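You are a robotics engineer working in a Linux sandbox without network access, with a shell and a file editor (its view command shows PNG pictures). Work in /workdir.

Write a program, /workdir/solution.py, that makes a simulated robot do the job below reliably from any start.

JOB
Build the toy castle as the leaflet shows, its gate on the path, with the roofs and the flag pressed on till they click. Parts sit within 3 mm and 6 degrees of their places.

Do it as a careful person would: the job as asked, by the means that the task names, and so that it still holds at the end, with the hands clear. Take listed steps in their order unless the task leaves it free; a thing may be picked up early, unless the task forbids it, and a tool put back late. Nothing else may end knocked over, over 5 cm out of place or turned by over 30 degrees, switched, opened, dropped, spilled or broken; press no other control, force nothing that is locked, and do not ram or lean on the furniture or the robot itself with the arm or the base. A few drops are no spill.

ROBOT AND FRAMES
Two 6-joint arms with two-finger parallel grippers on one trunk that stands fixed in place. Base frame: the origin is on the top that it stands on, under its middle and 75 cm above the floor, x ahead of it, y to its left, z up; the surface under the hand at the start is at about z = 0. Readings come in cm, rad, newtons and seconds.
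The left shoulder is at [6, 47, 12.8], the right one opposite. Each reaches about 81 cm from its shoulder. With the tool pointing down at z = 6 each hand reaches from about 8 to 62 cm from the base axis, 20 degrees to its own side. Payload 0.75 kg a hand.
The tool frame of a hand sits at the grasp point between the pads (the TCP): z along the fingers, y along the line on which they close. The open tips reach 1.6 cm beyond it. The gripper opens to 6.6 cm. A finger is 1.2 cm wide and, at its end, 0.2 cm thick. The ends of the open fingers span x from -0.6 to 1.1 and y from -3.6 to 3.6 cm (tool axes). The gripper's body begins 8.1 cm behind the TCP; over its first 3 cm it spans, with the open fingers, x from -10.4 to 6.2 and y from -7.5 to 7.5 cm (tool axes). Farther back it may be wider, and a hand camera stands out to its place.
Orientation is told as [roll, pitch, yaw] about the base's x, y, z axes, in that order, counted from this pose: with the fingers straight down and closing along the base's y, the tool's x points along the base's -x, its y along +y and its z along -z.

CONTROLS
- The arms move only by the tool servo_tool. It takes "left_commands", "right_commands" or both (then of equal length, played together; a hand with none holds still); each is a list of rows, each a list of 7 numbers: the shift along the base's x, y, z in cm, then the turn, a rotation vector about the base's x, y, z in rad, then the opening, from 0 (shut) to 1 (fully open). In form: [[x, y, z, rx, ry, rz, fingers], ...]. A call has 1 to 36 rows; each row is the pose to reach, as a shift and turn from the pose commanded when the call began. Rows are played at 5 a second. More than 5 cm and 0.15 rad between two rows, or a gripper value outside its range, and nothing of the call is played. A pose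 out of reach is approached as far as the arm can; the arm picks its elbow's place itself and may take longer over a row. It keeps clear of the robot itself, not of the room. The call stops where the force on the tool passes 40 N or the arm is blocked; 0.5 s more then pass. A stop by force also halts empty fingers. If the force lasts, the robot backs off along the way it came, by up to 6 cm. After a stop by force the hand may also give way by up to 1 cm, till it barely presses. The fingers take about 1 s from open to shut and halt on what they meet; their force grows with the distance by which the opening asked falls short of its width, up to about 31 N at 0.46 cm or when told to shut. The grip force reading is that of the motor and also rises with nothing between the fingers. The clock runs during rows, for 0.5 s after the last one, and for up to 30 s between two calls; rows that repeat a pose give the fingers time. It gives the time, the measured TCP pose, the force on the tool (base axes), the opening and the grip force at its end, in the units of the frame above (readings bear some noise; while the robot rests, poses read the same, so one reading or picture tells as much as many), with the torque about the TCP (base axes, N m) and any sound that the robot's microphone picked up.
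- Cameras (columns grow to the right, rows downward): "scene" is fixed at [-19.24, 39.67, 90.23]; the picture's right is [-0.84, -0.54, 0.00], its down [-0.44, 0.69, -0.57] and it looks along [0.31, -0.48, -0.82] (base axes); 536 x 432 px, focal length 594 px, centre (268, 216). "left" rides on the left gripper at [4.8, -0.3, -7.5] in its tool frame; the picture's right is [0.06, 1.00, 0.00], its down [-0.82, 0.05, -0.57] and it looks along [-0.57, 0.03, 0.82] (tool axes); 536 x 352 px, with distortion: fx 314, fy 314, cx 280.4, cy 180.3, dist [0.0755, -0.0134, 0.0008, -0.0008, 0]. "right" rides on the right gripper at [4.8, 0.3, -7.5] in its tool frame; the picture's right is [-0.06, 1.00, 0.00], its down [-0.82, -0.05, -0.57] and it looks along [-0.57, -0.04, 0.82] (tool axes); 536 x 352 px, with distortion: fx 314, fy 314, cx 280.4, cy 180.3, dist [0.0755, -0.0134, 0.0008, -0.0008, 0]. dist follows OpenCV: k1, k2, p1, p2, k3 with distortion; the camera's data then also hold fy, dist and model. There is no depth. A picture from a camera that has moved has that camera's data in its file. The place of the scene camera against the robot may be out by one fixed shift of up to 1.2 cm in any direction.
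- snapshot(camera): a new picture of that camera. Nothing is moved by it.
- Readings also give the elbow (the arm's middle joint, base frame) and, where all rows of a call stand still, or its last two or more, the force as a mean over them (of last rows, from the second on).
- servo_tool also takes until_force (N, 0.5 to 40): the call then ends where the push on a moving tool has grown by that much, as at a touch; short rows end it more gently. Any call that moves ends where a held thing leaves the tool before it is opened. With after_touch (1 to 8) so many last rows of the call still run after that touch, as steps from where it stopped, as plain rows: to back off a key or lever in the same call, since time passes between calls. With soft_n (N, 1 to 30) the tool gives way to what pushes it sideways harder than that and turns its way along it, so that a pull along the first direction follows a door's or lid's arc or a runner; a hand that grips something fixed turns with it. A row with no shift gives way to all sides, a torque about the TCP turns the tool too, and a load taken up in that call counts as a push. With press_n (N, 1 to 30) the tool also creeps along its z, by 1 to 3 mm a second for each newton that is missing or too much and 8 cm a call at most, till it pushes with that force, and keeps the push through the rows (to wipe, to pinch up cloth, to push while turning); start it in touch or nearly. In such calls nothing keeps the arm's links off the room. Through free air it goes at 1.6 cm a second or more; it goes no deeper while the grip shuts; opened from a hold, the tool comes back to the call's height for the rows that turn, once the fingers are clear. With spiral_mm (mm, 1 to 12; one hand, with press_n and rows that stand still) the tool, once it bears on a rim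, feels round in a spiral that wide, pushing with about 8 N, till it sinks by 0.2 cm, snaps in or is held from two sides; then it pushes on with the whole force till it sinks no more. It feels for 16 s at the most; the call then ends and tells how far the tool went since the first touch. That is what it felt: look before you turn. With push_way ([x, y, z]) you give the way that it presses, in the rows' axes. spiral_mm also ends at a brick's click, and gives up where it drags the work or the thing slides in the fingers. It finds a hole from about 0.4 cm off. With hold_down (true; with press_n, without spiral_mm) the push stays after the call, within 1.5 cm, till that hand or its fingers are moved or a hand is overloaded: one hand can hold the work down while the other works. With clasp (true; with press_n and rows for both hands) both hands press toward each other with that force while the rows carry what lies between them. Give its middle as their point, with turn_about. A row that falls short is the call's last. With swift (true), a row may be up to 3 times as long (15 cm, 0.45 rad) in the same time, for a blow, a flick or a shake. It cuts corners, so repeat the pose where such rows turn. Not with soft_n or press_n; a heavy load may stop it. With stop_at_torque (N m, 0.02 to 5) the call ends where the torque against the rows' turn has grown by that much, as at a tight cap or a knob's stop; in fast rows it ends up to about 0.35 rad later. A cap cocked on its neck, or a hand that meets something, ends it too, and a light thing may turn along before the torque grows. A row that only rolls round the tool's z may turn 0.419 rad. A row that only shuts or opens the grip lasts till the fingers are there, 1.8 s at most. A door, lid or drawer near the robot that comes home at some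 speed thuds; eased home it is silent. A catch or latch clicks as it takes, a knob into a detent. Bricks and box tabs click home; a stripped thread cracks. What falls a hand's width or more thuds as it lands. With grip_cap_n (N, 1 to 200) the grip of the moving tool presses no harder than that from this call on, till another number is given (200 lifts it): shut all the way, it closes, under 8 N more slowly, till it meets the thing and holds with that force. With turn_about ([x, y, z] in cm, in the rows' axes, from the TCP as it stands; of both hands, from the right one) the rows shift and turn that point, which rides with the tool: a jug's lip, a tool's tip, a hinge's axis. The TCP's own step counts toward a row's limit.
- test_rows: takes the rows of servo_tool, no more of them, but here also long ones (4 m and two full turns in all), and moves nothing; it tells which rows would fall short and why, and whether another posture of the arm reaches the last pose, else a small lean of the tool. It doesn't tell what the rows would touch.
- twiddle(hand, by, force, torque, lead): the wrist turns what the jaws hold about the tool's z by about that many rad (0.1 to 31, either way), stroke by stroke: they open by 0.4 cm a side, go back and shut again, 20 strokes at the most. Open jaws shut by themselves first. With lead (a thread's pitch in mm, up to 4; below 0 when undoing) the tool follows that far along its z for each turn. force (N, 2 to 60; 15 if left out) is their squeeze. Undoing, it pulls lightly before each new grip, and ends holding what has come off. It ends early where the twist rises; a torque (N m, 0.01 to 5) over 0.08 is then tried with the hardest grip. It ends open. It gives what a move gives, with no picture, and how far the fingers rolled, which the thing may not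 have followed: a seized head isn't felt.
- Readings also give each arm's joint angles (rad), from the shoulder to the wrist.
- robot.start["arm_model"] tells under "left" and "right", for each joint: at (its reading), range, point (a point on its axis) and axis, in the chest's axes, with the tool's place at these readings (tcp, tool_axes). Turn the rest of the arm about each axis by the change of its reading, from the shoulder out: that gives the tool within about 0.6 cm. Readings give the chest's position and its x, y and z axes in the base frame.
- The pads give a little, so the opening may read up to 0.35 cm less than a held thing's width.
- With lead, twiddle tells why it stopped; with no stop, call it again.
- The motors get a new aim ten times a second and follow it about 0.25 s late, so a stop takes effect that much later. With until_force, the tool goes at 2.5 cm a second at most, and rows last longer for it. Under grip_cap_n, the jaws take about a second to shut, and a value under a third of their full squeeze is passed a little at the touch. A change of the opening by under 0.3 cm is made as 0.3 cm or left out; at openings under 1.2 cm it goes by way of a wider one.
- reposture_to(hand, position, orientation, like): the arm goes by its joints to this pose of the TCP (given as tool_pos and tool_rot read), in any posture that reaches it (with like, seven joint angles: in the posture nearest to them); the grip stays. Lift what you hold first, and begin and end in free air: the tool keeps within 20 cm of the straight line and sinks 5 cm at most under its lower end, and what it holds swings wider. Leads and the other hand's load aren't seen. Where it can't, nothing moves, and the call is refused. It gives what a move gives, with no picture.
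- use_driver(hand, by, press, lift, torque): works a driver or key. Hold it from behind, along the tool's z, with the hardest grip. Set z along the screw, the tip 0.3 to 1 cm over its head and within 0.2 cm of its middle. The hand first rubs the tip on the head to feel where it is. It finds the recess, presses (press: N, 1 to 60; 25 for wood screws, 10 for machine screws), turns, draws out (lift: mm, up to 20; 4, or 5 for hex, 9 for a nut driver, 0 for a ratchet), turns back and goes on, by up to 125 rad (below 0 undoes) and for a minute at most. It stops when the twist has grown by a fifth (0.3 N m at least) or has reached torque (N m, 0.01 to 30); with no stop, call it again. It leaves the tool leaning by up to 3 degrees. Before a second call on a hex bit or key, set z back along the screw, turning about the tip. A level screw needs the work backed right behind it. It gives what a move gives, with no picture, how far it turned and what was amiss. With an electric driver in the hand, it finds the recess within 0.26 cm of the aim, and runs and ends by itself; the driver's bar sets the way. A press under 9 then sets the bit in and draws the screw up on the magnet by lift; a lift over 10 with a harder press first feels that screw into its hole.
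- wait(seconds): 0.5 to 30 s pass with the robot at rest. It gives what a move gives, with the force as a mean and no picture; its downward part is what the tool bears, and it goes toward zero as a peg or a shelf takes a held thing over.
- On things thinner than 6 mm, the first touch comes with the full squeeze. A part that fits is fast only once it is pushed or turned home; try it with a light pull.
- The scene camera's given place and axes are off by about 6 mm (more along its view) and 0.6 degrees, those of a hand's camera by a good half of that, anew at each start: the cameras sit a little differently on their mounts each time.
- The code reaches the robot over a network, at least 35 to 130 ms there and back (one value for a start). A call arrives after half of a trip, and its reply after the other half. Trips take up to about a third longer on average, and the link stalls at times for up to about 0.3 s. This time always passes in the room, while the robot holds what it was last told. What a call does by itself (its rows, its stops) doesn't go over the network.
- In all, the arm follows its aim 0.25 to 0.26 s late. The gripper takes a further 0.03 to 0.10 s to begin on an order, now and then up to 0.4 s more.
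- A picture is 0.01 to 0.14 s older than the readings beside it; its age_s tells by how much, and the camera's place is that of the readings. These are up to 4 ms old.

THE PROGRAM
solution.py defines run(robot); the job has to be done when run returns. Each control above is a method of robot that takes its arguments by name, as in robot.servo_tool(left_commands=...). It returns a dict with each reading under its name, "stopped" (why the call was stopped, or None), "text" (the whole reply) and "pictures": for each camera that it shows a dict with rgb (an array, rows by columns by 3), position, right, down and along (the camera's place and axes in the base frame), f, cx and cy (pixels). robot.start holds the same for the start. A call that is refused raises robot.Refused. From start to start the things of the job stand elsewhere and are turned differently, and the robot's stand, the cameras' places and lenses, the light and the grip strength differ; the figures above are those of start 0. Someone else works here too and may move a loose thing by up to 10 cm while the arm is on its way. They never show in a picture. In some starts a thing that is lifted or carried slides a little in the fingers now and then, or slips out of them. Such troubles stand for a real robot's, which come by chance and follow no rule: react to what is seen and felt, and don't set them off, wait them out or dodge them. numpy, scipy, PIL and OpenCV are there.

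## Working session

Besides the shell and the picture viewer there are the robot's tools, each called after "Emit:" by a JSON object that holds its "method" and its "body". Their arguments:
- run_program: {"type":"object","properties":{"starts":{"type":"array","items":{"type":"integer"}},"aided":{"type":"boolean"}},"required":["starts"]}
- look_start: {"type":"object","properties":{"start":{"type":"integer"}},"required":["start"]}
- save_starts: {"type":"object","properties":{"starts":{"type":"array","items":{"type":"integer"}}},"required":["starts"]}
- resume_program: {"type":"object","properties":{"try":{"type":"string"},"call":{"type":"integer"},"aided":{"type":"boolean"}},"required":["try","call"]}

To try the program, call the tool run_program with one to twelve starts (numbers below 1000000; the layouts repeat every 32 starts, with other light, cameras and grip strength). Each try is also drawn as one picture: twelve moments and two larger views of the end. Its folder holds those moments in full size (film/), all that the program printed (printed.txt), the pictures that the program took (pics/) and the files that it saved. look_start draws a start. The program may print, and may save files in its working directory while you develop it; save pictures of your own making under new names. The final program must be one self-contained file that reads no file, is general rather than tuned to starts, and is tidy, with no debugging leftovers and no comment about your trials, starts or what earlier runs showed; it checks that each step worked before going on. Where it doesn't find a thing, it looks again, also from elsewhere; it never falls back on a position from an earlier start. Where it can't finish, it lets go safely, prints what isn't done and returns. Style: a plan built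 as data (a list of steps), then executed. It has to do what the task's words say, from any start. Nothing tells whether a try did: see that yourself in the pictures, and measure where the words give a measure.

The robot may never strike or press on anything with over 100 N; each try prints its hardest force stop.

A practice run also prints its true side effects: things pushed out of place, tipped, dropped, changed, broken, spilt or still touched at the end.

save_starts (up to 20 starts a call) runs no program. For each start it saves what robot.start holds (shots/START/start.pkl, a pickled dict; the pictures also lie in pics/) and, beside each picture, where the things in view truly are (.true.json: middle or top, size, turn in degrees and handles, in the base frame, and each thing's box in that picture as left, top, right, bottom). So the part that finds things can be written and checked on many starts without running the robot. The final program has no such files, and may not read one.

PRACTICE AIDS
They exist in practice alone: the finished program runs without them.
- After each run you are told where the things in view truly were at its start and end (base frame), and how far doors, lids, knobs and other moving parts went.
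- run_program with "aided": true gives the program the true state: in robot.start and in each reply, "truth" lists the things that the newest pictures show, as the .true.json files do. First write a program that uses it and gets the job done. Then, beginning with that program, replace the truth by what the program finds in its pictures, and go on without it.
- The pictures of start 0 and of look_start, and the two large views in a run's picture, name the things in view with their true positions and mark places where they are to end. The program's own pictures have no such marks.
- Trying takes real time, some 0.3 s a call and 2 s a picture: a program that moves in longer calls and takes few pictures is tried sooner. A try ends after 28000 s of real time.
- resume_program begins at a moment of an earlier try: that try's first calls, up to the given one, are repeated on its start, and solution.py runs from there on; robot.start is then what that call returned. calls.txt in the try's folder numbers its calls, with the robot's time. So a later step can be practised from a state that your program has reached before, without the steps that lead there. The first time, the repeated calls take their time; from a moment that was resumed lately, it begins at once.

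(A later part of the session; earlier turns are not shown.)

```bash
cd /workdir && ls -la . src dev runs && cat src/00_head.py src/10_geometry.py
```

```text
.:
total 56
drwxr-xr-x  9 agent agent  4096 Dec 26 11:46 .
drwxr-xr-x 22 root  root   4096 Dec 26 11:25 ..
drwxr-xr-x  2 agent agent  4096 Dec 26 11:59 dev
drwxr-xr-x  2 agent agent  4096 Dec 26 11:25 pics
drwxr-xr-x 11 agent agent  4096 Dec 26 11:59 runs
drwxr-xr-x 42 agent agent  4096 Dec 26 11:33 shots
-rw-r--r--  1 agent agent 12788 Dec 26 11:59 solution.py
drwxr-xr-x  2 agent agent  4096 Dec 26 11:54 src
drwxr-xr-x  3 agent agent  4096 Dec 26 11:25 start0
drwxr-xr-x  2 agent agent  4096 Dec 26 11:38 view

dev:
total 118732
drwxr-xr-x 2 agent agent     4096 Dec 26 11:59 .
drwxr-xr-x 9 agent agent     4096 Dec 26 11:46 ..
-rw-r--r-- 1 agent agent      241 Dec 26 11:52 base.py
-rw-r--r-- 1 agent agent    23083 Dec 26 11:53 basefits.pkl
-rw-r--r-- 1 agent agent    89408 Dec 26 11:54 cal.pkl
-rw-r--r-- 1 agent agent     2586 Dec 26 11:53 dims.py
-rw-r--r-- 1 agent agent     1410 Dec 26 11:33 ex1.py
-rw-r--r-- 1 agent agent     2716 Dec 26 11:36 ex2.py
-rw-r--r-- 1 agent agent     1438 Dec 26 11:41 ex3.py
-rw-r--r-- 1 agent agent     1569 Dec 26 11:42 ex4.py
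-rw-r--r-- 1 agent agent     1813 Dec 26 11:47 ex5.py
-rw-r--r-- 1 agent agent     2089 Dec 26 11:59 ex6.py
-rw-r--r-- 1 agent agent  9075409 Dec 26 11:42 fingers0.pkl
-rw-r--r-- 1 agent agent     5609 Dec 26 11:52 fit0.py
-rw-r--r-- 1 agent agent      638 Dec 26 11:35 grid.py
-rw-r--r-- 1 agent agent     1088 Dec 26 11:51 hy.py
-rw-r--r-- 1 agent agent     3107 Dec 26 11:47 kin.py
-rw-r--r-- 1 agent agent      533 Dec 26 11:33 lay.py
-rw-r--r-- 1 agent agent      664 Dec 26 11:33 mont.py
-rw-r--r-- 1 agent agent 13665127 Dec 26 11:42 parts0.pkl
-rw-r--r-- 1 agent agent      712 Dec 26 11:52 t1.py
-rw-r--r-- 1 agent agent      618 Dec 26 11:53 t2.py
-rw-r--r-- 1 agent agent     1250 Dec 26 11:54 t3.py
-rw-r--r-- 1 agent agent     2431 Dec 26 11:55 t4.py
-rw-r--r-- 1 agent agent     1288 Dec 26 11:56 t5.py
-rw-r--r-- 1 agent agent      885 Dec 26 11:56 t6.py
-rw-r--r-- 1 agent agent     2451 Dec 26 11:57 t7.py
-rw-r--r-- 1 agent agent      989 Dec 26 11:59 t8.py
-rw-r--r-- 1 agent agent 98615807 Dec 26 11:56 views.pkl

runs:
total 44
drwxr-xr-x 11 agent agent 4096 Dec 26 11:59 .
drwxr-xr-x  9 agent agent 4096 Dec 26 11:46 ..
drwxr-xr-x  3 agent agent 4096 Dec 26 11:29 002_start1
drwxr-xr-x  4 agent agent 4096 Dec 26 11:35 004_start0
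drwxr-xr-x  4 agent agent 4096 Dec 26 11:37 005_start0
drwxr-xr-x  4 agent agent 4096 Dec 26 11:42 006_start0
drwxr-xr-x  4 agent agent 4096 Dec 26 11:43 007_start0
drwxr-xr-x  4 agent agent 4096 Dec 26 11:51 008_start0
drwxr-xr-x  4 agent agent 4096 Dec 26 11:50 008_start25
drwxr-xr-x  4 agent agent 4096 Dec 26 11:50 008_start4
drwxr-xr-x  4 agent agent 4096 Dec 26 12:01 009_start25

src:
total 28
drwxr-xr-x 2 agent agent 4096 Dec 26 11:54 .
drwxr-xr-x 9 agent agent 4096 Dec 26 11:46 ..
-rw-r--r-- 1 agent agent  360 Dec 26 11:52 00_head.py
-rw-r--r-- 1 agent agent 7232 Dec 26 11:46 10_geometry.py
-rw-r--r-- 1 agent agent 5901 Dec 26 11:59 20_shapes.py
"""Builds the toy castle of the leaflet with a two-armed robot.

Lengths are in cm and angles in rad. A pose is a 4 x 4 matrix.
"""
import itertools
from dataclasses import dataclass, field

import cv2
import numpy as np
from scipy.spatial import ConvexHull, cKDTree
from scipy.spatial.transform import Rotation

cv2.setNumThreads(1)
PI = np.pi
DEG = PI / 180


# ---------------------------------------------------------------- poses

def unit(v):
    v = np.asarray(v, float)
    return v / (np.linalg.norm(v, axis=-1, keepdims=True) + 1e-12)


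def cross(a, b):
    a, b = np.asarray(a, float), np.asarray(b, float)
    return a[..., [1, 2, 0]] * b[..., [2, 0, 1]] - a[..., [2, 0, 1]] * b[..., [1, 2, 0]]


def wrap(angle, period=2 * PI):
    return (angle + period / 2) % period - period / 2


def pose(position=(0, 0, 0), turn=(0, 0, 0)):
    """The pose with this position and rotation vector."""
    T = np.eye(4)
    T[:3, :3] = cv2.Rodrigues(np.array(turn, float))[0]
    T[:3, 3] = position
    return T


def frame(position, x, y, z):
    T = np.eye(4)
    T[:3] = np.column_stack([x, y, z, position])
    return T


def placed(x=0.0, y=0.0, z=0.0, yaw=0.0):
    return pose((x, y, z), (0, 0, yaw))


def inv(T):
    out = np.eye(4)
    out[:3, :3] = T[:3, :3].T
    out[:3, 3] = -T[:3, :3].T @ T[:3, 3]
    return out


def apply(T, points):
    return np.asarray(points, float) @ T[:3, :3].T + T[:3, 3]


def rotvec(R):
    return Rotation.from_matrix(R[:3, :3]).as_rotvec()


def twist(T):
    """Position and rotation vector of a pose, as six numbers."""
    return np.concatenate([T[:3, 3], rotvec(T)])


def untwist(six):
    return pose(six[:3], six[3:])


def shifted(T, by):
    out = T.copy()
    out[:3, 3] += by
    return out


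def gap(A, B):
    """Distance and angle between two poses."""
    six = twist(inv(A) @ B)
    return np.linalg.norm(six[:3]), np.linalg.norm(six[3:])


def yaw_of(T):
    return np.arctan2(T[1, 0], T[0, 0])


def skew(v):
    return np.array([[0, -v[2], v[1]], [v[2], 0, -v[0]], [-v[1], v[0], 0]])


def adjoint(T):
    """Carries a small motion, told in the frame T, over to the frame in which T is told."""
    out = np.zeros((6, 6))
    out[:3, :3] = out[3:, 3:] = T[:3, :3]
    out[:3, 3:] = skew(T[:3, 3]) @ T[:3, :3]
    return out


# ---------------------------------------------------------------- solids

def box(x0, x1, y0, y1, z0, z1):
    return np.array(list(itertools.product((x0, x1), (y0, y1), (z0, z1))), float)


def prism(outline, z0, z1):
    return np.array([(x, y, z) for x, y in outline for z in (z0, z1)], float)


def plate(outline, y0, y1):
    return np.array([(x, y, z) for x, z in outline for y in (y0, y1)], float)


def ring(radius, z, sides, start=0.0):
    angles = start + np.arange(sides) * 2 * PI / sides
    return np.column_stack([radius * np.cos(angles), radius * np.sin(angles), np.full(sides, z)])


def hexagon(half_width, z, start=0.0):
    return ring(half_width / np.cos(PI / 6), z, 6, start)


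def planes_of(corners):
    """The faces of the convex hull, as rows (a, b, c, d) with ax + by + cz + d < 0 inside."""
    faces = []
    for face in ConvexHull(corners).equations:
        if not any(np.abs(face - other).max() < 1e-5 for other in faces):
            faces.append(face)
    return np.array(faces)


def clipped(corners, normal, limit):
    """The part of a convex solid with normal . p <= limit."""
    height = corners @ np.asarray(normal, float) - limit
    kept = [p for p, h in zip(corners, height) if h <= 1e-9]
    for i, j in itertools.combinations(range(len(corners)), 2):
        if height[i] * height[j] < -1e-12:
            kept.append(corners[i] + (corners[j] - corners[i]) * height[i] / (height[i] - height[j]))
    kept = np.unique(np.round(kept, 9), axis=0)
    return kept[ConvexHull(kept).vertices]


class Solid:
    """A union of convex pieces, each given by its corners."""

    def __init__(self, pieces):
        self.pieces = [np.asarray(piece, float) for piece in pieces]
        self.faces = [planes_of(piece) for piece in self.pieces]
        self.planes = np.vstack(self.faces)
        self.first = np.cumsum([0] + [len(f) for f in self.faces[:-1]])
        self.corners = np.vstack(self.pieces)
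        self.low, self.high = self.corners.min(0), self.corners.max(0)
        self.middle = (self.low + self.high) / 2
        self.radius = np.linalg.norm(self.corners - self.middle, axis=1).max()

    def distance(self, points):
        """A lower bound of each point's distance, negative inside."""
        height = points @ self.planes[:, :3].T + self.planes[:, 3]
        return np.maximum.reduceat(height, self.first, axis=1).min(axis=1)

    def hides(self, eye, points, grown=-0.015):
        """Tells for each point whether the solid, grown by so much, lies between it and the eye."""
        hidden = np.zeros(len(points), bool)
        rays = points - eye
        along = np.clip(rays @ (self.middle - eye) / (rays ** 2).sum(1), 0, 1)
        near = np.linalg.norm(eye + along[:, None] * rays - self.middle, axis=1) < self.radius + 0.3
        if near.any():
            slope = rays[near] @ self.planes[:, :3].T
            slope[np.abs(slope) < 1e-9] = 1e-9
            t = (grown - self.planes[:, :3] @ eye - self.planes[:, 3]) / slope
            enter = np.maximum.reduceat(np.where(slope < 0, t, 0.0), self.first, axis=1)
            leave = np.minimum.reduceat(np.where(slope > 0, t, 1.0), self.first, axis=1)
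            hidden[near] = (np.maximum(enter, 0) < np.minimum(leave, 1)).any(axis=1)
        return hidden

    def creases(self, spacing):
        """Points along the outer edges: rows of position, direction and the two faces' normals."""
        rows = []
        for piece, faces in zip(self.pieces, self.faces):
            on = np.abs(piece @ faces[:, :3].T + faces[:, 3]) < 1e-5
            for i, j in itertools.combinations(range(len(faces)), 2):
                ends = piece[on[:, i] & on[:, j]]
                if len(ends) >= 2:
                    way = unit(cross(faces[i, :3], faces[j, :3]))
                    a, b = ends[np.argmin(ends @ way)], ends[np.argmax(ends @ way)]
                    rows += [np.r_[p, way, faces[i, :3], faces[j, :3]] for p in along_line(a, b, spacing)]
        rows = np.array(rows)
        point, way, one, other = np.split(rows, 4, axis=1)
        beside = [0.01 * one - 0.01 * cross(one, way), 0.01 * other + 0.01 * cross(other, way),
                  0.01 * (one + other)]
        beside += [0.01 * one + 0.01 * cross(one, way), 0.01 * other - 0.01 * cross(other, way)]
        free = np.all([self.distance(point + step) > 0 for step in beside], axis=0)
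        return rows[free]

    def skin(self, spacing):
        """Points spread over the surface, for telling collisions."""
        points = [self.corners]
        for piece in self.pieces:
            for a, b, c in piece[ConvexHull(piece).simplices]:
                n = int(np.ceil(max(np.linalg.norm(a - b), np.linalg.norm(b - c), np.linalg.norm(c - a)) / spacing))
                i, j = np.triu_indices(n + 1)
                points.append(a + np.outer(i, b - a) / n + np.outer(n - j, c - a) / n)
        points = np.vstack(points)
        points = points[self.distance(points) > -0.01]
        return points[np.sort(np.unique(np.round(points / (0.7 * spacing)), axis=0, return_index=True)[1])]


def along_line(a, b, spacing):
    length = np.linalg.norm(b - a)
    if length < 0.25:
        return np.zeros((0, 3))
    n = max(1, int(round(length / spacing)))
    return a + np.outer((np.arange(n) + 0.5) / n, b - a)
```

```bash
cd /workdir && cat src/20_shapes.py dev/base.py dev/kin.py
```

```text
# ---------------------------------------------------------------- the toy's parts
# Each part has its origin in the middle of its foot and z up, as it stands in the castle.

class Shape:
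    """What a kind of thing looks like: its solid and points along the edges that a camera sees."""

    def __init__(self, colour, pieces, painted=(), spacing=0.4):
        self.colour = colour
        self.solid = Solid(pieces)
        rows = self.solid.creases(spacing)
        twins = [j for i, j in cKDTree(rows[:, :3]).query_pairs(0.75 * spacing)
                 if abs(rows[i, 3:6] @ rows[j, 3:6]) > 0.999
                 and np.linalg.norm(cross(rows[i, :3] - rows[j, :3], rows[i, 3:6])) < 0.01]
        rows = np.delete(rows, twins, axis=0)
        self.painted = np.zeros(len(rows), bool)
        for outline, normal in painted:
            for a, b in zip(outline, np.roll(outline, 1, axis=0)):
                points = along_line(a, b, spacing)
                rows = np.vstack([rows] + [np.r_[p, unit(b - a), normal, normal] for p in points])
        self.painted = np.arange(len(rows)) >= len(self.painted)
        self.points, self.ways, self.one, self.other = np.split(rows, 4, axis=1)
        self.rounded = ((self.one * self.other).sum(1) > 0.9) & ~self.painted


def tower_shape(height, windows, half=2.2, groove=0.35, depth=0.6, mouth=0.05, foot=0.2, inset=0.02, ww=0.345, wh=1.12, wp=0.45):
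    """A hexagonal tower; its two grooves lie 30 degrees to either side of x."""
    body = np.vstack([hexagon(half, foot), hexagon(half, height)])
    sides = []
    for angle in (-PI / 6, PI / 6):
        out, across = placed(yaw=angle)[:3, :2].T
        sides.append([[(out, half - depth)]] + [
            [(-s * across, -groove), (out - s * across, half - groove - mouth)] for s in (-1, 1)])
    pieces = [np.vstack([hexagon(half - inset, 0), hexagon(half - inset, foot)])]
    for a, b in ((0, 0), (0, 2), (1, 0), (1, 1), (2, 1), (2, 2)):
        piece = body
        for normal, limit in sides[0][a] + sides[1][b]:
            piece = clipped(piece, normal, limit)
        pieces.append(piece)
    painted = []
    for angle, sill in itertools.product(np.arange(90, 271, 60) * DEG, windows):
        outline = [(half, y, sill + z) for y, z in ((-ww, 0), (ww, 0), (ww, wh), (0, wh + wp), (-ww, wh))]
        painted.append((apply(placed(yaw=angle), outline), placed(yaw=angle)[:3, 0]))
    return Shape("grey", pieces, painted)


def base_shape(span=13.0, rim=3.2, socket=2.275, top=1.33, floor=0.5, pw=1.5, p0=-6.8, p1=-0.8, pz=0.06):
    """The green plate; the path leaves it toward -y."""
    middles = ring(span / np.sqrt(3), 0, 3, PI / 2)
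    outline = np.vstack([hexagon(rim, 0, PI / 2) + middle for middle in middles])[:, :2]
    outline = outline[ConvexHull(outline).vertices]
    pieces = [prism(outline, 0, top), prism(outline, 0, floor)]
    for middle in middles:
        pieces[0] = clipped(pieces[0], unit(middle), np.linalg.norm(middle) - 1.2 * socket)
        corner = clipped(prism(outline, 0, top), -unit(middle), -3.0)
        pieces += [clipped(corner, -out, -out @ middle - socket) for out in ring(1, 0, 6)]
    path = np.array([(-pw, p0, top), (pw, p0, top), (pw, p1, top), (-pw, p1, top)])
    return Shape("green", pieces, [(path + (0, 0, pz), (0, 0, 1))], spacing=0.6)


def wall_shape(half=4.8, thick=0.3, body=4.5, top=5.3, merlon=0.485, pitch=1.7):
    pieces = [box(-half, half, -thick, thick, 0, body)]
    pieces += [box(k * pitch - merlon, k * pitch + merlon, -thick, thick, 0, top) for k in range(-2, 3)]
    return Shape("tan", pieces)


def gate_shape(half=4.8, thick=0.3, body=4.5, top=5.3, m0=2.915, m1=3.885, wide=2.5, deep=0.8, high=5.8,
               slot=1.75, gap=0.21, arch=1.3, spring=2.62):
    pieces = []
    for s in (-1, 1):
        pieces += [box(s * wide, s * half, -thick, thick, 0, body), box(s * m0, s * m1, -thick, thick, 0, top),
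                   box(s * slot, s * wide, -deep, deep, 0, high), box(s * arch, s * wide, -deep, -gap, 0, high),
                   box(s * arch, s * wide, gap, deep, 0, high)]
        angles = np.linspace(0, PI, 7)
        bow = np.column_stack([arch * np.cos(angles), spring + arch * np.sin(angles)])
        pieces += [plate([a, b, (a[0], high), (b[0], high)], s * gap, s * deep) for a, b in zip(bow, bow[1:])]
    return Shape("tan", pieces)


def portcullis_shape(half=1.7, thick=0.15, high=7.4):
    return Shape("black", [box(-half, half, -thick, thick, 0, high)], spacing=0.3)


def roof_shape(colour, half=2.6, skirt=0.9, top=4.9, crown=0.01, pin=0.0, pin_top=4.9):
    pieces = [np.vstack([hexagon(half, 0), hexagon(half, skirt), hexagon(crown, top)])]
    if pin:
        pieces.append(np.vstack([ring(pin, top, 16), ring(pin, pin_top, 16)]))
    return Shape(colour, pieces)


def flag_shape(cup=0.65, cup_top=1.1, neck=1.5, pole=0.25, high=5.4, f0=3.1, f1=5.1, reach=2.95, tip=4.1, thick=0.05):
    """The pennant points along x."""
    return Shape("yellow", [np.vstack([ring(cup, 0, 16), ring(cup, cup_top, 16), ring(pole, neck, 16)]),
                            np.vstack([ring(pole, neck, 16), ring(pole, high, 16)]),
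                            plate([(0, f0), (reach, tip), (0, f1)], -thick, thick)], spacing=0.26)


def board_shape(hx=10.1, hy=7.5, top=0.9, high=2.1, rows=5.0, mid=-3.8, y0=0.0, jaw=3.05, jw=0.65, gap=0.375, thick=0.7,
                px=6.3, py=4.0, pw=1.55, pgap=0.2, pthick=0.75, phigh=2.3):
    """The stand in which the walls and the portcullis wait."""
    pieces = [box(-hx, hx, -hy, hy, 0, top)]
    for s in (-1, 1):
        for k, x in itertools.product((-1, 0, 1), (mid - jaw, mid + jaw)):
            pieces.append(box(x - jw, x + jw, y0 + k * rows + s * gap, y0 + k * rows + s * (gap + thick), top, high))
        pieces.append(box(px - pw, px + pw, py + s * pgap, py + s * (pgap + pthick), top, phigh))
    return Shape("brown", pieces, spacing=0.6)
import glob,pickle,sys,time,json
for f in ('src/00_head.py','src/10_geometry.py','src/20_shapes.py','dev/kin.py','dev/fit0.py'): exec(compile(open('/workdir/'+f).read(),f,'exec'))
np.set_printoptions(precision=3,suppress=True,linewidth=200)
TOOL_DOWN = np.diag([-1.0, 1.0, -1.0])
def reading_pose(r, side):
    T=np.eye(4); T[:3,:3]=Rotation.from_euler('xyz',r[side+'_tool_rot']).as_matrix()@TOOL_DOWN; T[:3,3]=r[side+'_tool_pos']; return T
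def rz(a): return pose(turn=(0,0,a))
def ry(a): return pose(turn=(0,a,0))
def tz(a): return pose((0,0,a))
class Kin:
    def __init__(s,start,side):
        m=start['arm_model'][side]; P=np.array(m['point']); s.side=side
        s.sign=np.array([1,1,1,1,1,1.]) if side=='right' else np.array([-1,1,1,-1,1,-1.])
        s.S=P[1]+start['chest position']
        s.L1=np.linalg.norm(P[3]-P[1]); s.L2=np.linalg.norm(P[5]-P[3]); s.L3=np.linalg.norm(np.array(m['tcp'])-P[5])
        s.bend=np.arccos((P[3]-P[1])[2]/s.L1)*np.sign((P[3]-P[1])[:2]@(P[5]-P[1])[:2])-m['at'][1]
    def fk(s,q):
        return pose(s.S)@rz(q[0])@ry(q[1]+s.bend)@tz(s.L1)@ry(q[2]-s.bend)@tz(s.L2)@rz(q[3])@ry(q[4])@rz(q[5])@tz(s.L3)
    def ik(s,T):
        W=T[:3,3]-s.L3*T[:3,2]-s.S; r=np.hypot(W[0],W[1]); d=np.linalg.norm(W)
        c=(d*d-s.L1**2-s.L2**2)/(2*s.L1*s.L2)
        if abs(c)>1: return None
        e=np.arccos(c); up=np.arctan2(r,W[2])-np.arctan2(s.L2*np.sin(e),s.L1+s.L2*c)
        q0=np.arctan2(W[1],W[0]); M=(rz(q0)@ry(up+e))[:3,:3].T@T[:3,:3]
        return np.array([q0,up-s.bend,e+s.bend,np.arctan2(M[1,2],M[0,2]),np.arccos(M[2,2]),np.arctan2(M[2,1],-M[2,0])])
    def ok(s,q):
        return q is not None and q[0]*s.sign[0]<1.31 and q[0]*s.sign[0]>-1 and -1.7<q[1]<1.15 and 0.4<q[2]<2.7 and abs(q[3])<2 and 0.35<q[4]<2.12 and abs(q[5])<2.95
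class DevArm:
    def __init__(s,robot,side):
        s.robot=robot; s.side=side; s.k=Kin(robot.start,side); s.r=robot.start; s.cmd=reading_pose(s.r,side); s.g=1.
    def play(s,Ts,g=None,**kw):
        s.g=s.g if g is None else g
        for i in range(0,len(Ts),36):
            rows=[[*map(float,T[:3,3]-s.cmd[:3,3]),*map(float,rotvec(T[:3,:3]@s.cmd[:3,:3].T)),s.g] for T in Ts[i:i+36]]
            s.r=s.robot.servo_tool(**{s.side+'_commands':rows},**kw); s.cmd=Ts[i:i+36][-1]
            ex={k:v for k,v in s.r.items() if k not in s.robot.start and 'mean force' not in k and 'allow' not in k}
            if ex or s.r['stopped']: print(s.side,ex,s.r['stopped'])
    def go(s,T,g=None,hold=2):
        a=s.k.ik(s.cmd); b=s.k.ik(T); n=1
        while True:
            Ts=[s.k.fk(a+(b-a)*i/n) for i in range(n+1)]
            G=np.array([gap(x,y) for x,y in zip(Ts,Ts[1:])])
            if G[:,0].max()<4 and G[:,1].max()<.14: break
            n+=1
        s.play(Ts[1:]+[T]*hold,g)
    def meas(s): return reading_pose(s.r,s.side)
    def snap(s,LOG,tag='',**kw):
        r=s.robot.snapshot(camera=s.side)
        LOG.append(dict(tag=tag,side=s.side,pic=r['pictures'][s.side],cmd=s.cmd,read={k:v for k,v in s.r.items() if k not in('pictures','text','truth')},truth=r.get('truth'),**kw))
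def down(yaw,lean=0,lean_dir=0):
    return pose(turn=lean*np.array([-np.sin(lean_dir),np.cos(lean_dir),0]))@rz(yaw)@ry(PI)
def aim(R,pt,dist):
    cam=np.array(pt)-dist*(R[:3,:3]@np.array([-0.42,0,0.907]))
    T=R.copy(); T[:3,3]=cam-R[:3,:3]@np.array([4.8,0,-7.5]); return T
```

```bash
cd /workdir && cat dev/fit0.py dev/t4.py dev/ex6.py; cat runs/009_start25/printed.txt
```

```text
class View:
    maps={}
    def __init__(s,pic):
        s.f,s.cx,s.cy=pic['f'],pic['cx'],pic['cy']; rgb=pic['rgb']; s.h,s.w=rgb.shape[:2]
        s.valid=np.ones((s.h,s.w),np.uint8)
        if 'dist' in pic:
            K=np.array([[s.f,0,s.cx-.5],[0,s.f,s.cy-.5],[0,0,1]])
            m=cv2.initUndistortRectifyMap(K,np.array(pic['dist']),None,K,(s.w,s.h),cv2.CV_32FC1)
            rgb=cv2.remap(rgb,*m,cv2.INTER_CUBIC,borderMode=cv2.BORDER_REPLICATE); s.valid=cv2.remap(s.valid,*m,cv2.INTER_NEAREST)
        s.rgb=rgb; s.img=cv2.GaussianBlur(rgb.astype(np.float32),(0,0),0.6)
        s.read=frame(pic['position'],pic['right'],pic['down'],pic['along']); U,_,V=np.linalg.svd(s.read[:3,:3]); s.read[:3,:3]=U@V
        dark=(cv2.GaussianBlur(rgb,(0,0),1.5).max(2)<75)&(np.ptp(cv2.GaussianBlur(rgb,(0,0),1.5).astype(int),axis=2)<14)
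        n,lab=cv2.connectedComponents(cv2.morphologyEx(dark.astype(np.uint8),cv2.MORPH_OPEN,np.ones((7,7))))
        fing=np.isin(lab,[l for l in (lab[300,100],lab[300,470],lab[200,30],lab[200,500],lab[340,130],lab[340,440]) if l])
        s.valid=cv2.erode(s.valid*(~fing),np.ones((9,9),np.uint8),borderValue=0)
    def project(s,pc):
        z=np.maximum(pc[:,2:],.5); return pc[:,:2]/z*s.f+[s.cx-.5,s.cy-.5]
def samples(view,Tco,shape,others=()):
    eye=inv(Tco)[:3,3]; to=unit(eye-shape.points); a=(to*shape.one).sum(1); b=(to*shape.other).sum(1)
    keep=(np.maximum(a,b)>0.0)&(~shape.rounded|(a*b<0))
    pc=apply(Tco,shape.points); uv=view.project(pc); iu=np.round(uv).astype(int)
    keep&=(pc[:,2]>1)&(iu[:,0]>=0)&(iu[:,0]<view.w)&(iu[:,1]>=0)&(iu[:,1]<view.h)
    idx=np.nonzero(keep)[0]; idx=idx[view.valid[iu[idx,1],iu[idx,0]]>0]
    idx=idx[~shape.solid.hides(eye,shape.points[idx])]
    for sh,T in others:
        M=inv(T); idx=idx[~sh.solid.hides(M[:3,3],apply(M,pc[idx]),0.12)]
    t=view.project(pc[idx]+0.01*shape.ways[idx]@Tco[:3,:3].T)-uv[idx]
    good=np.linalg.norm(t,axis=1)*pc[idx,2]/view.f>0.002; idx=idx[good]; t=unit(t[good])
    return idx,uv[idx],np.column_stack([-t[:,1],t[:,0]]),(a*b<0)[idx]
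def search(view,uv,n,R):
    s=np.arange(-R-1,R+2.); t=np.column_stack([n[:,1],-n[:,0]])
    prof=0
    for k in (-1.5,0,1.5):
        P=(uv[:,None]+s[None,:,None]*n[:,None]+k*t[:,None]).astype(np.float32)
        prof=prof+cv2.remap(view.img,P[...,0],P[...,1],cv2.INTER_LINEAR,borderMode=cv2.BORDER_REPLICATE)/3
    g=np.linalg.norm(prof[:,2:]-prof[:,:-2],axis=2); s=s[1:-1]
    l,c,r=g[:,:-2],g[:,1:-1],g[:,2:]
    peak=(c>=l)&(c>r)&(c>6)
    off=s[1:-1]+np.clip(0.5*(l-r)/np.minimum(l-2*c+r,-1e-6),-.5,.5)
    return off,c*peak
def jac(view,pc,n):
    z=pc[:,2:]; g=view.f/z*np.column_stack([n,-(n*pc[:,:2]).sum(1)/z[:,0]])
    return g
def match(view,Tco,shape,sig,others=()):
    idx,uv,n,sil=samples(view,Tco,shape,others)
    if len(idx)<8: return None
    off,st=search(view,uv,n,int(2.5*sig+2))
    sc=np.minimum(st,60)*np.exp(-.5*(off/sig/1.3)**2); k=sc.argmax(1); i=np.arange(len(k))
    d=off[i,k]; ok=sc[i,k]>0.5
    w=ok*np.minimum(st[i,k]/30,1)/(1+(d/sig)**2)**2
    return idx,uv,n,d,w,ok
def fit(view,Tco,shape,sigs=(8,6,4,3,2,1.5,1,.7,.7),others=(),prior=(2,2,2,.1,.1,.1)):
    T0=Tco
    for sig in sigs:
        for it in range(2):
            m=match(view,Tco,shape,sig,others)
            if m is None: return Tco,0,0,None
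            idx,uv,n,d,w,ok=m
            g=jac(view,apply(Tco,shape.points[idx]),n)@Tco[:3,:3]; J=np.hstack([g,cross(shape.points[idx],g)])
            w=w/sig**2/2; L=np.diag(1/np.array(prior)**2)
            H=J.T@(J*w[:,None])+L
            Tco=Tco@untwist(np.linalg.solve(H,J.T@(w*d)-L@twist(inv(T0)@Tco)))
    good=ok&(np.abs(d)<1)
    return Tco,good.mean(),len(idx),np.sqrt((d[good]**2).mean())
def draw(view,items,S=3,crop=True,size=400):
    im=cv2.resize(view.rgb,None,fx=S,fy=S,interpolation=cv2.INTER_CUBIC)[:,:,::-1].copy(); U=[]
    for sh,T in items:
        m=match(view,T,sh,1)
        if m is None: continue
        idx,uv,n,d,w,ok=m; U.append(uv)
        for u,dd,o in zip(uv,d,ok):
            cv2.circle(im,tuple(np.round(((u+.5)*S-.5)*8).astype(int)),9,(255,255,0) if o and abs(dd)<1 else (255,0,255),-1,cv2.LINE_AA,3)
    if crop and U:
        U=np.vstack(U); c=(U.min(0)+U.max(0))/2*S; r=(np.ptp(U,axis=0).max()/2+8)*S
        im=cv2.warpAffine(im,np.array([[size/2/r,0,size/2-c[0]*size/2/r],[0,size/2/r,size/2-c[1]*size/2/r]]),(size,size),flags=cv2.INTER_AREA)
    elif crop: im=np.zeros((size,size,3),np.uint8)
    return im[::-1,::-1]
def montage(ims,nc,out='/workdir/view/a.png'):
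    ims=list(ims)
    while len(ims)%nc: ims.append(ims[0]*0)
    cv2.imwrite(out,np.vstack([np.hstack(ims[i:i+nc]) for i in range(0,len(ims),nc)]))
def truth_pose(t):
    c=t['centre']; T=placed(c[0],c[1],t['foot_top_z'][0],t['yaw']*DEG)
    if t['name']=='castle base': T=T@placed(0,-1.85)
    return T
def coarse(view,Tco,shape,R=40):
    # best image shift by edge strength
    idx,uv,n,sil=samples(view,Tco,shape)
    if len(idx)<20: return Tco
    im=cv2.GaussianBlur(view.img,(0,0),1.5); gx=cv2.Sobel(im,-1,1,0)/8; gy=cv2.Sobel(im,-1,0,1)/8
    best=(-1,None)
    for dx in range(-R,R+1,2):
        d=np.array([(dx,dy) for dy in range(-R,R+1,2)])
        P=np.round(uv[None]+d[:,None]).astype(int); x=np.clip(P[...,0],0,view.w-1); y=np.clip(P[...,1],0,view.h-1)
        e=(np.minimum(np.linalg.norm(gx[y,x]*n[:,:1]+gy[y,x]*n[:,1:],axis=2),10)*view.valid[y,x]).sum(1)
        if e.max()>best[0]: best=(e.max(),d[e.argmax()])
    d=best[1]; p=Tco[:3,3]; u=view.project(p[None])[0]+d
    q=unit([(u[0]-view.cx+.5)/view.f,(u[1]-view.cy+.5)/view.f,1])
    return pose(turn=cross(unit(p),q))@Tco
exec(open('/workdir/dev/base.py').read())
from scipy.optimize import least_squares
M=pickle.load(open('dev/cal.pkl','rb'))
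def frames(k,q):
    A=pose(k.S)@rz(q[0]); Bf=A@ry(q[1]+k.bend); C=Bf@tz(k.L1)@ry(q[2]-k.bend); D=C@tz(k.L2)@rz(q[3]); E=D@ry(q[4]); Fm=E@rz(q[5])
    return [(A[:3,3],A[:3,2]),(Bf[:3,3],Bf[:3,1]),(C[:3,3],C[:3,1]),(D[:3,3],D[:3,2]),(E[:3,3],E[:3,1]),(Fm[:3,3],Fm[:3,2])],[(1,(Bf@tz(20))[:3,3],.8),(2,(C@tz(10))[:3,3],.35),(3,(C@tz(24))[:3,3],.4),(4,(E@tz(4))[:3,3],.1),(5,(Fm@pose((-1,0,8)))[:3,3],.6)]
def torque(k,q):
    J,ms=frames(k,q); return np.array([sum(m*9.8*ax@cross(p-o,[0,0,-1])/100 for l,p,m in ms if l>=j) for j,(o,ax) in enumerate(J)])
def run(key,use):
    k,Tw,L=M[key]
    for l in L: l['tq']=torque(k,l['q']); l['mount']=np.mean([twist(inv(x['Tr'])@x['cam']) for x in L],0); l['q2']=k.ik(l['cam']@inv(untwist(l['mount'])))
    pr=np.r_[[.05,.05,.005],[.03]*6,[.3]*3,[.01]*3,[.01]*6,[.01]*6,[.01]*6,[.3]*3,[.01]*3,.02]
    mask=np.r_[[1]*3,['off' in use]*6,['eye' in use]*6,['grav' in use]*6,['lash' in use]*6,['dir' in use]*6,['base' in use]*6,'f' in use]
    def res(x,raw=False):
        p=x*pr*mask; out=[]
        for l in L:
            q=l['q2'] if l['q2'] is not None else l['q']
            dq=p[3:9]+p[15:21]*l['tq']+p[21:27]*np.tanh(l['tq']/.05)
            if l['qc'] is not None: dq=dq+p[27:33]*np.clip((l['qc']-q)/.02,-2,2)
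            Tt=pose(k.S)@untwist(p[33:39])@pose(-k.S)@k.fk(q+dq); mo=untwist(l['mount'])@untwist(p[9:15])
            Tm=l['T'].copy(); Tm[2,3]*=1+p[39]
            Tb=Tw@placed(p[0],p[1],0,p[2])
            e=twist(inv(Tb)@Tt@mo@Tm) if not raw else twist(inv(Tt)@Tb@inv(Tm)@inv(mo))
            out.append(e/[.05,.05,.08,.004,.004,.002] if not raw else e)
        return np.r_[np.ravel(out),x] if not raw else np.array(out)
    r=least_squares(res,np.zeros(len(pr)),max_nfev=6); p=r.x*pr*mask
    e=res(r.x)[:-len(pr)].reshape(-1,6)*[.05,.05,.08,.004,.004,.002]
    print(key,use,'sd mm/deg',(e.std(0)*[10,10,10,57,57,57]).round(2),'cost',round(r.cost))
    if len(use)>3: print('     off',(p[3:9]*1000).round(0),'eye',(p[9:15]*[10,10,10,57,57,57]).round(1),'grav',(p[15:21]*1000).round(1),'lash',(p[21:27]*1000).round(1),'dir',(p[27:33]*1000).round(1),'base',(p[33:39]*[10,10,10,57,57,57]).round(1),'f',p[39].round(4))
for key in M:
    for use in (('off','eye'),('off','eye','grav','f'),('off','eye','grav','lash','dir','base','f')): run(key,use)
import pickle,time
def run(robot):
    rng=np.random.default_rng(1); LOG=[]; HY=[]
    A={s:DevArm(robot,s) for s in('left','right')}; L,R=A['left'],A['right']
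    for s in A: A[s].go(shifted(A[s].cmd,[-3,0,6]))
    # the left gripper seen by the right camera
    for g in (1,0.09):
      for yaw in (-2.9,-2.1,-1.57,-0.8,0,0.8,1.57):
        L.go(shifted(down(yaw),[30,9,22]),g)
        for lean,z in ((0.9,25),):
            Rr=down(1.57,lean,PI/2)
            Rr=pose(turn=(lean,0,0))@down(1.57)
            R.go(aim(Rr,[30,9,27],27))
            R.snap(LOG,'grip',other={k:v for k,v in L.r.items() if k not in('pictures','text','truth')})
    R.go(shifted(down(0),[30,-30,25]))
    a=L; a.go(shifted(down(-1.),[27,8,20]),0.)
    q0=a.k.ik(a.cmd)
    # slow and fast steps, reading twice
    for j in (0,1,2,4):
        for v in (0.03,0.033,0.036,0.039,0.042,0.045,0.042,0.039,0.036,0.033,0.03,0.027,0.0,-0.02,-0.023,-0.026,-0.029,0):
            q=q0.copy(); q[j]+=v; a.play([a.k.fk(q)]*2); m1=a.k.ik(a.meas()); a.r=robot.wait(seconds=1.5)
            HY.append((j,q,m1,a.k.ik(a.meas())))
    # touch
    a.go(shifted(down(-1.),[20,9,4]),0.)
    def show(tag): print(tag,a.cmd[:3,3],a.r['left_tool_pos'],a.r['left_tool_rot'],a.r['left_wrist_force'],a.r.get('left_mean force'),a.r['stopped'],a.r['time'])
    show('above')
    for uf in (3,8):
        T=a.cmd; a.play([shifted(T,[0,0,-.2*k]) for k in range(1,26)],until_force=uf); show('touch')
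        a.play([a.cmd]*2); show('rest')
        T=a.cmd; a.play([shifted(T,[0,0,.5*k]) for k in range(1,7)]); show('up 3')
        a.cmd=T=shifted(down(-1.),a.r['left_tool_pos'])
    T=a.cmd; a.play([shifted(T,[0,0,-.2*k]) for k in range(1,26)],until_force=4); show('touch')
    a.play([a.cmd]*10,press_n=10); show('press')
    a.play([a.cmd]*2); show('rest')
    T=a.cmd
    for k in range(5): a.play([shifted(a.cmd,[0,0,-.4])]*2); show('down .4')
    a.play([shifted(a.cmd,[0,0,1.*k]) for k in range(1,9)]); show('up 8')
    pickle.dump(dict(LOG=LOG,HY=HY,start={k:v for k,v in robot.start.items() if k!='pictures'}),open('log.pkl','wb'))
above [20.  9.  4.] [20.0, 9.07, 4.66] [-0.009, -0.004, -0.997] [2.3, -4.6, 2.4] [1.89, -4.23, 2.3] None 286.1
left {'stopped in row 19 (left hand)': "the force on the tool changed by as much as was asked; the commanded pose now lies on the row's line, as far along as the tool got"} stopped in row 19 (left hand): the force on the tool changed by as much as was asked; the commanded pose now lies on the row's line, as far along as the tool got
touch [20.  9. -1.] [20.05, 9.09, 1.35] [-0.011, -0.012, -0.995] [-0.6, -0.1, 1.4] None stopped in row 19 (left hand): the force on the tool changed by as much as was asked; the commanded pose now lies on the row's line, as far along as the tool got 290.6
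rest [20.  9. -1.] [20.05, 9.09, 1.35] [-0.011, -0.012, -0.995] [-0.4, -0.3, 0.9] [-0.23, -0.05, 1.12] None 291.5
up 3 [20.  9.  2.] [19.9, 9.37, 3.07] [-0.005, 0.018, -0.997] [-0.1, 0.7, -7.0] None None 293.3
left {'stopped in row 6 (left hand)': "the force on the tool changed by as much as was asked; the commanded pose now lies on the row's line, as far along as the tool got"} stopped in row 6 (left hand): the force on the tool changed by as much as was asked; the commanded pose now lies on the row's line, as far along as the tool got
touch [19.9   9.37 -1.93] [20.09, 8.96, 3.11] [-0.011, -0.007, -0.997] [1.5, -3.7, -0.4] None stopped in row 6 (left hand): the force on the tool changed by as much as was asked; the commanded pose now lies on the row's line, as far along as the tool got 295.0
rest [19.9   9.37 -1.93] [20.11, 9.03, 3.06] [-0.007, -0.007, -0.995] [4.2, -7.0, 1.0] [2.31, -5.24, 0.29] None 296.0
up 3 [19.9   9.37  1.07] [19.92, 9.33, 4.93] [-0.002, 0.014, -0.996] [-0.7, 1.1, -7.2] None None 297.7
left {'stopped in row 3 (left hand)': "the force on the tool changed by as much as was asked; the commanded pose now lies on the row's line, as far along as the tool got"} stopped in row 3 (left hand): the force on the tool changed by as much as was asked; the commanded pose now lies on the row's line, as far along as the tool got
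touch [19.92  9.33 -0.07] [20.0, 9.2, 5.0] [-0.004, 0.007, -0.997] [-0.4, -0.1, 0.0] None stopped in row 3 (left hand): the force on the tool changed by as much as was asked; the commanded pose now lies on the row's line, as far along as the tool got 298.9
press [19.92  9.33 -0.07] [20.05, 9.11, 1.52] [-0.007, -0.002, -0.995] [1.0, -2.2, 4.7] [0.9, -2.06, 4.17] None 301.5
rest [19.92  9.33 -0.07] [20.05, 9.14, 1.46] [-0.007, -0.002, -0.995] [-0.7, -0.1, 3.3] [0.42, -0.42, 4.0] None 302.4
down .4 [19.92  9.33 -0.47] [20.06, 9.12, 1.36] [-0.006, 0.0, -0.995] [-1.0, 2.4, 12.5] None None 303.4
down .4 [19.92  9.33 -0.87] [20.07, 9.12, 1.36] [-0.006, 0.0, -0.995] [0.4, 1.9, 22.4] None None 304.3
down .4 [19.92  9.33 -1.27] [20.07, 9.13, 1.36] [-0.007, -0.004, -0.995] [-1.4, 6.7, 29.5] None None 305.3
down .4 [19.92  9.33 -1.67] [20.07, 9.14, 1.36] [-0.007, -0.007, -0.995] [-2.8, 9.4, 36.4] None None 306.2
left {'stops so far': '1, the hardest at 50 N', 'stopped in row 2 (left hand)': 'the force on the tool passed its limit at 50 N (the readings are from after the stop); the commanded pose is now the measured one'} stopped in row 2 (left hand): the force on the tool passed its limit at 50 N (the readings are from after the stop); the commanded pose is now the measured one
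down .4 [19.92  9.33 -2.07] [19.96, 9.07, 1.35] [-0.012, -0.012, -0.995] [-1.0, -0.4, 0.4] None stopped in row 2 (left hand): the force on the tool passed its limit at 50 N (the readings are from after the stop); the commanded pose is now the measured one 307.1
left {'stops so far': '1, the hardest at 50 N'} None
up 8 [19.92  9.33  5.93] [19.88, 9.25, 8.16] [-0.005, 0.019, -0.998] [-1.5, 0.9, -6.9] None None 309.3
```

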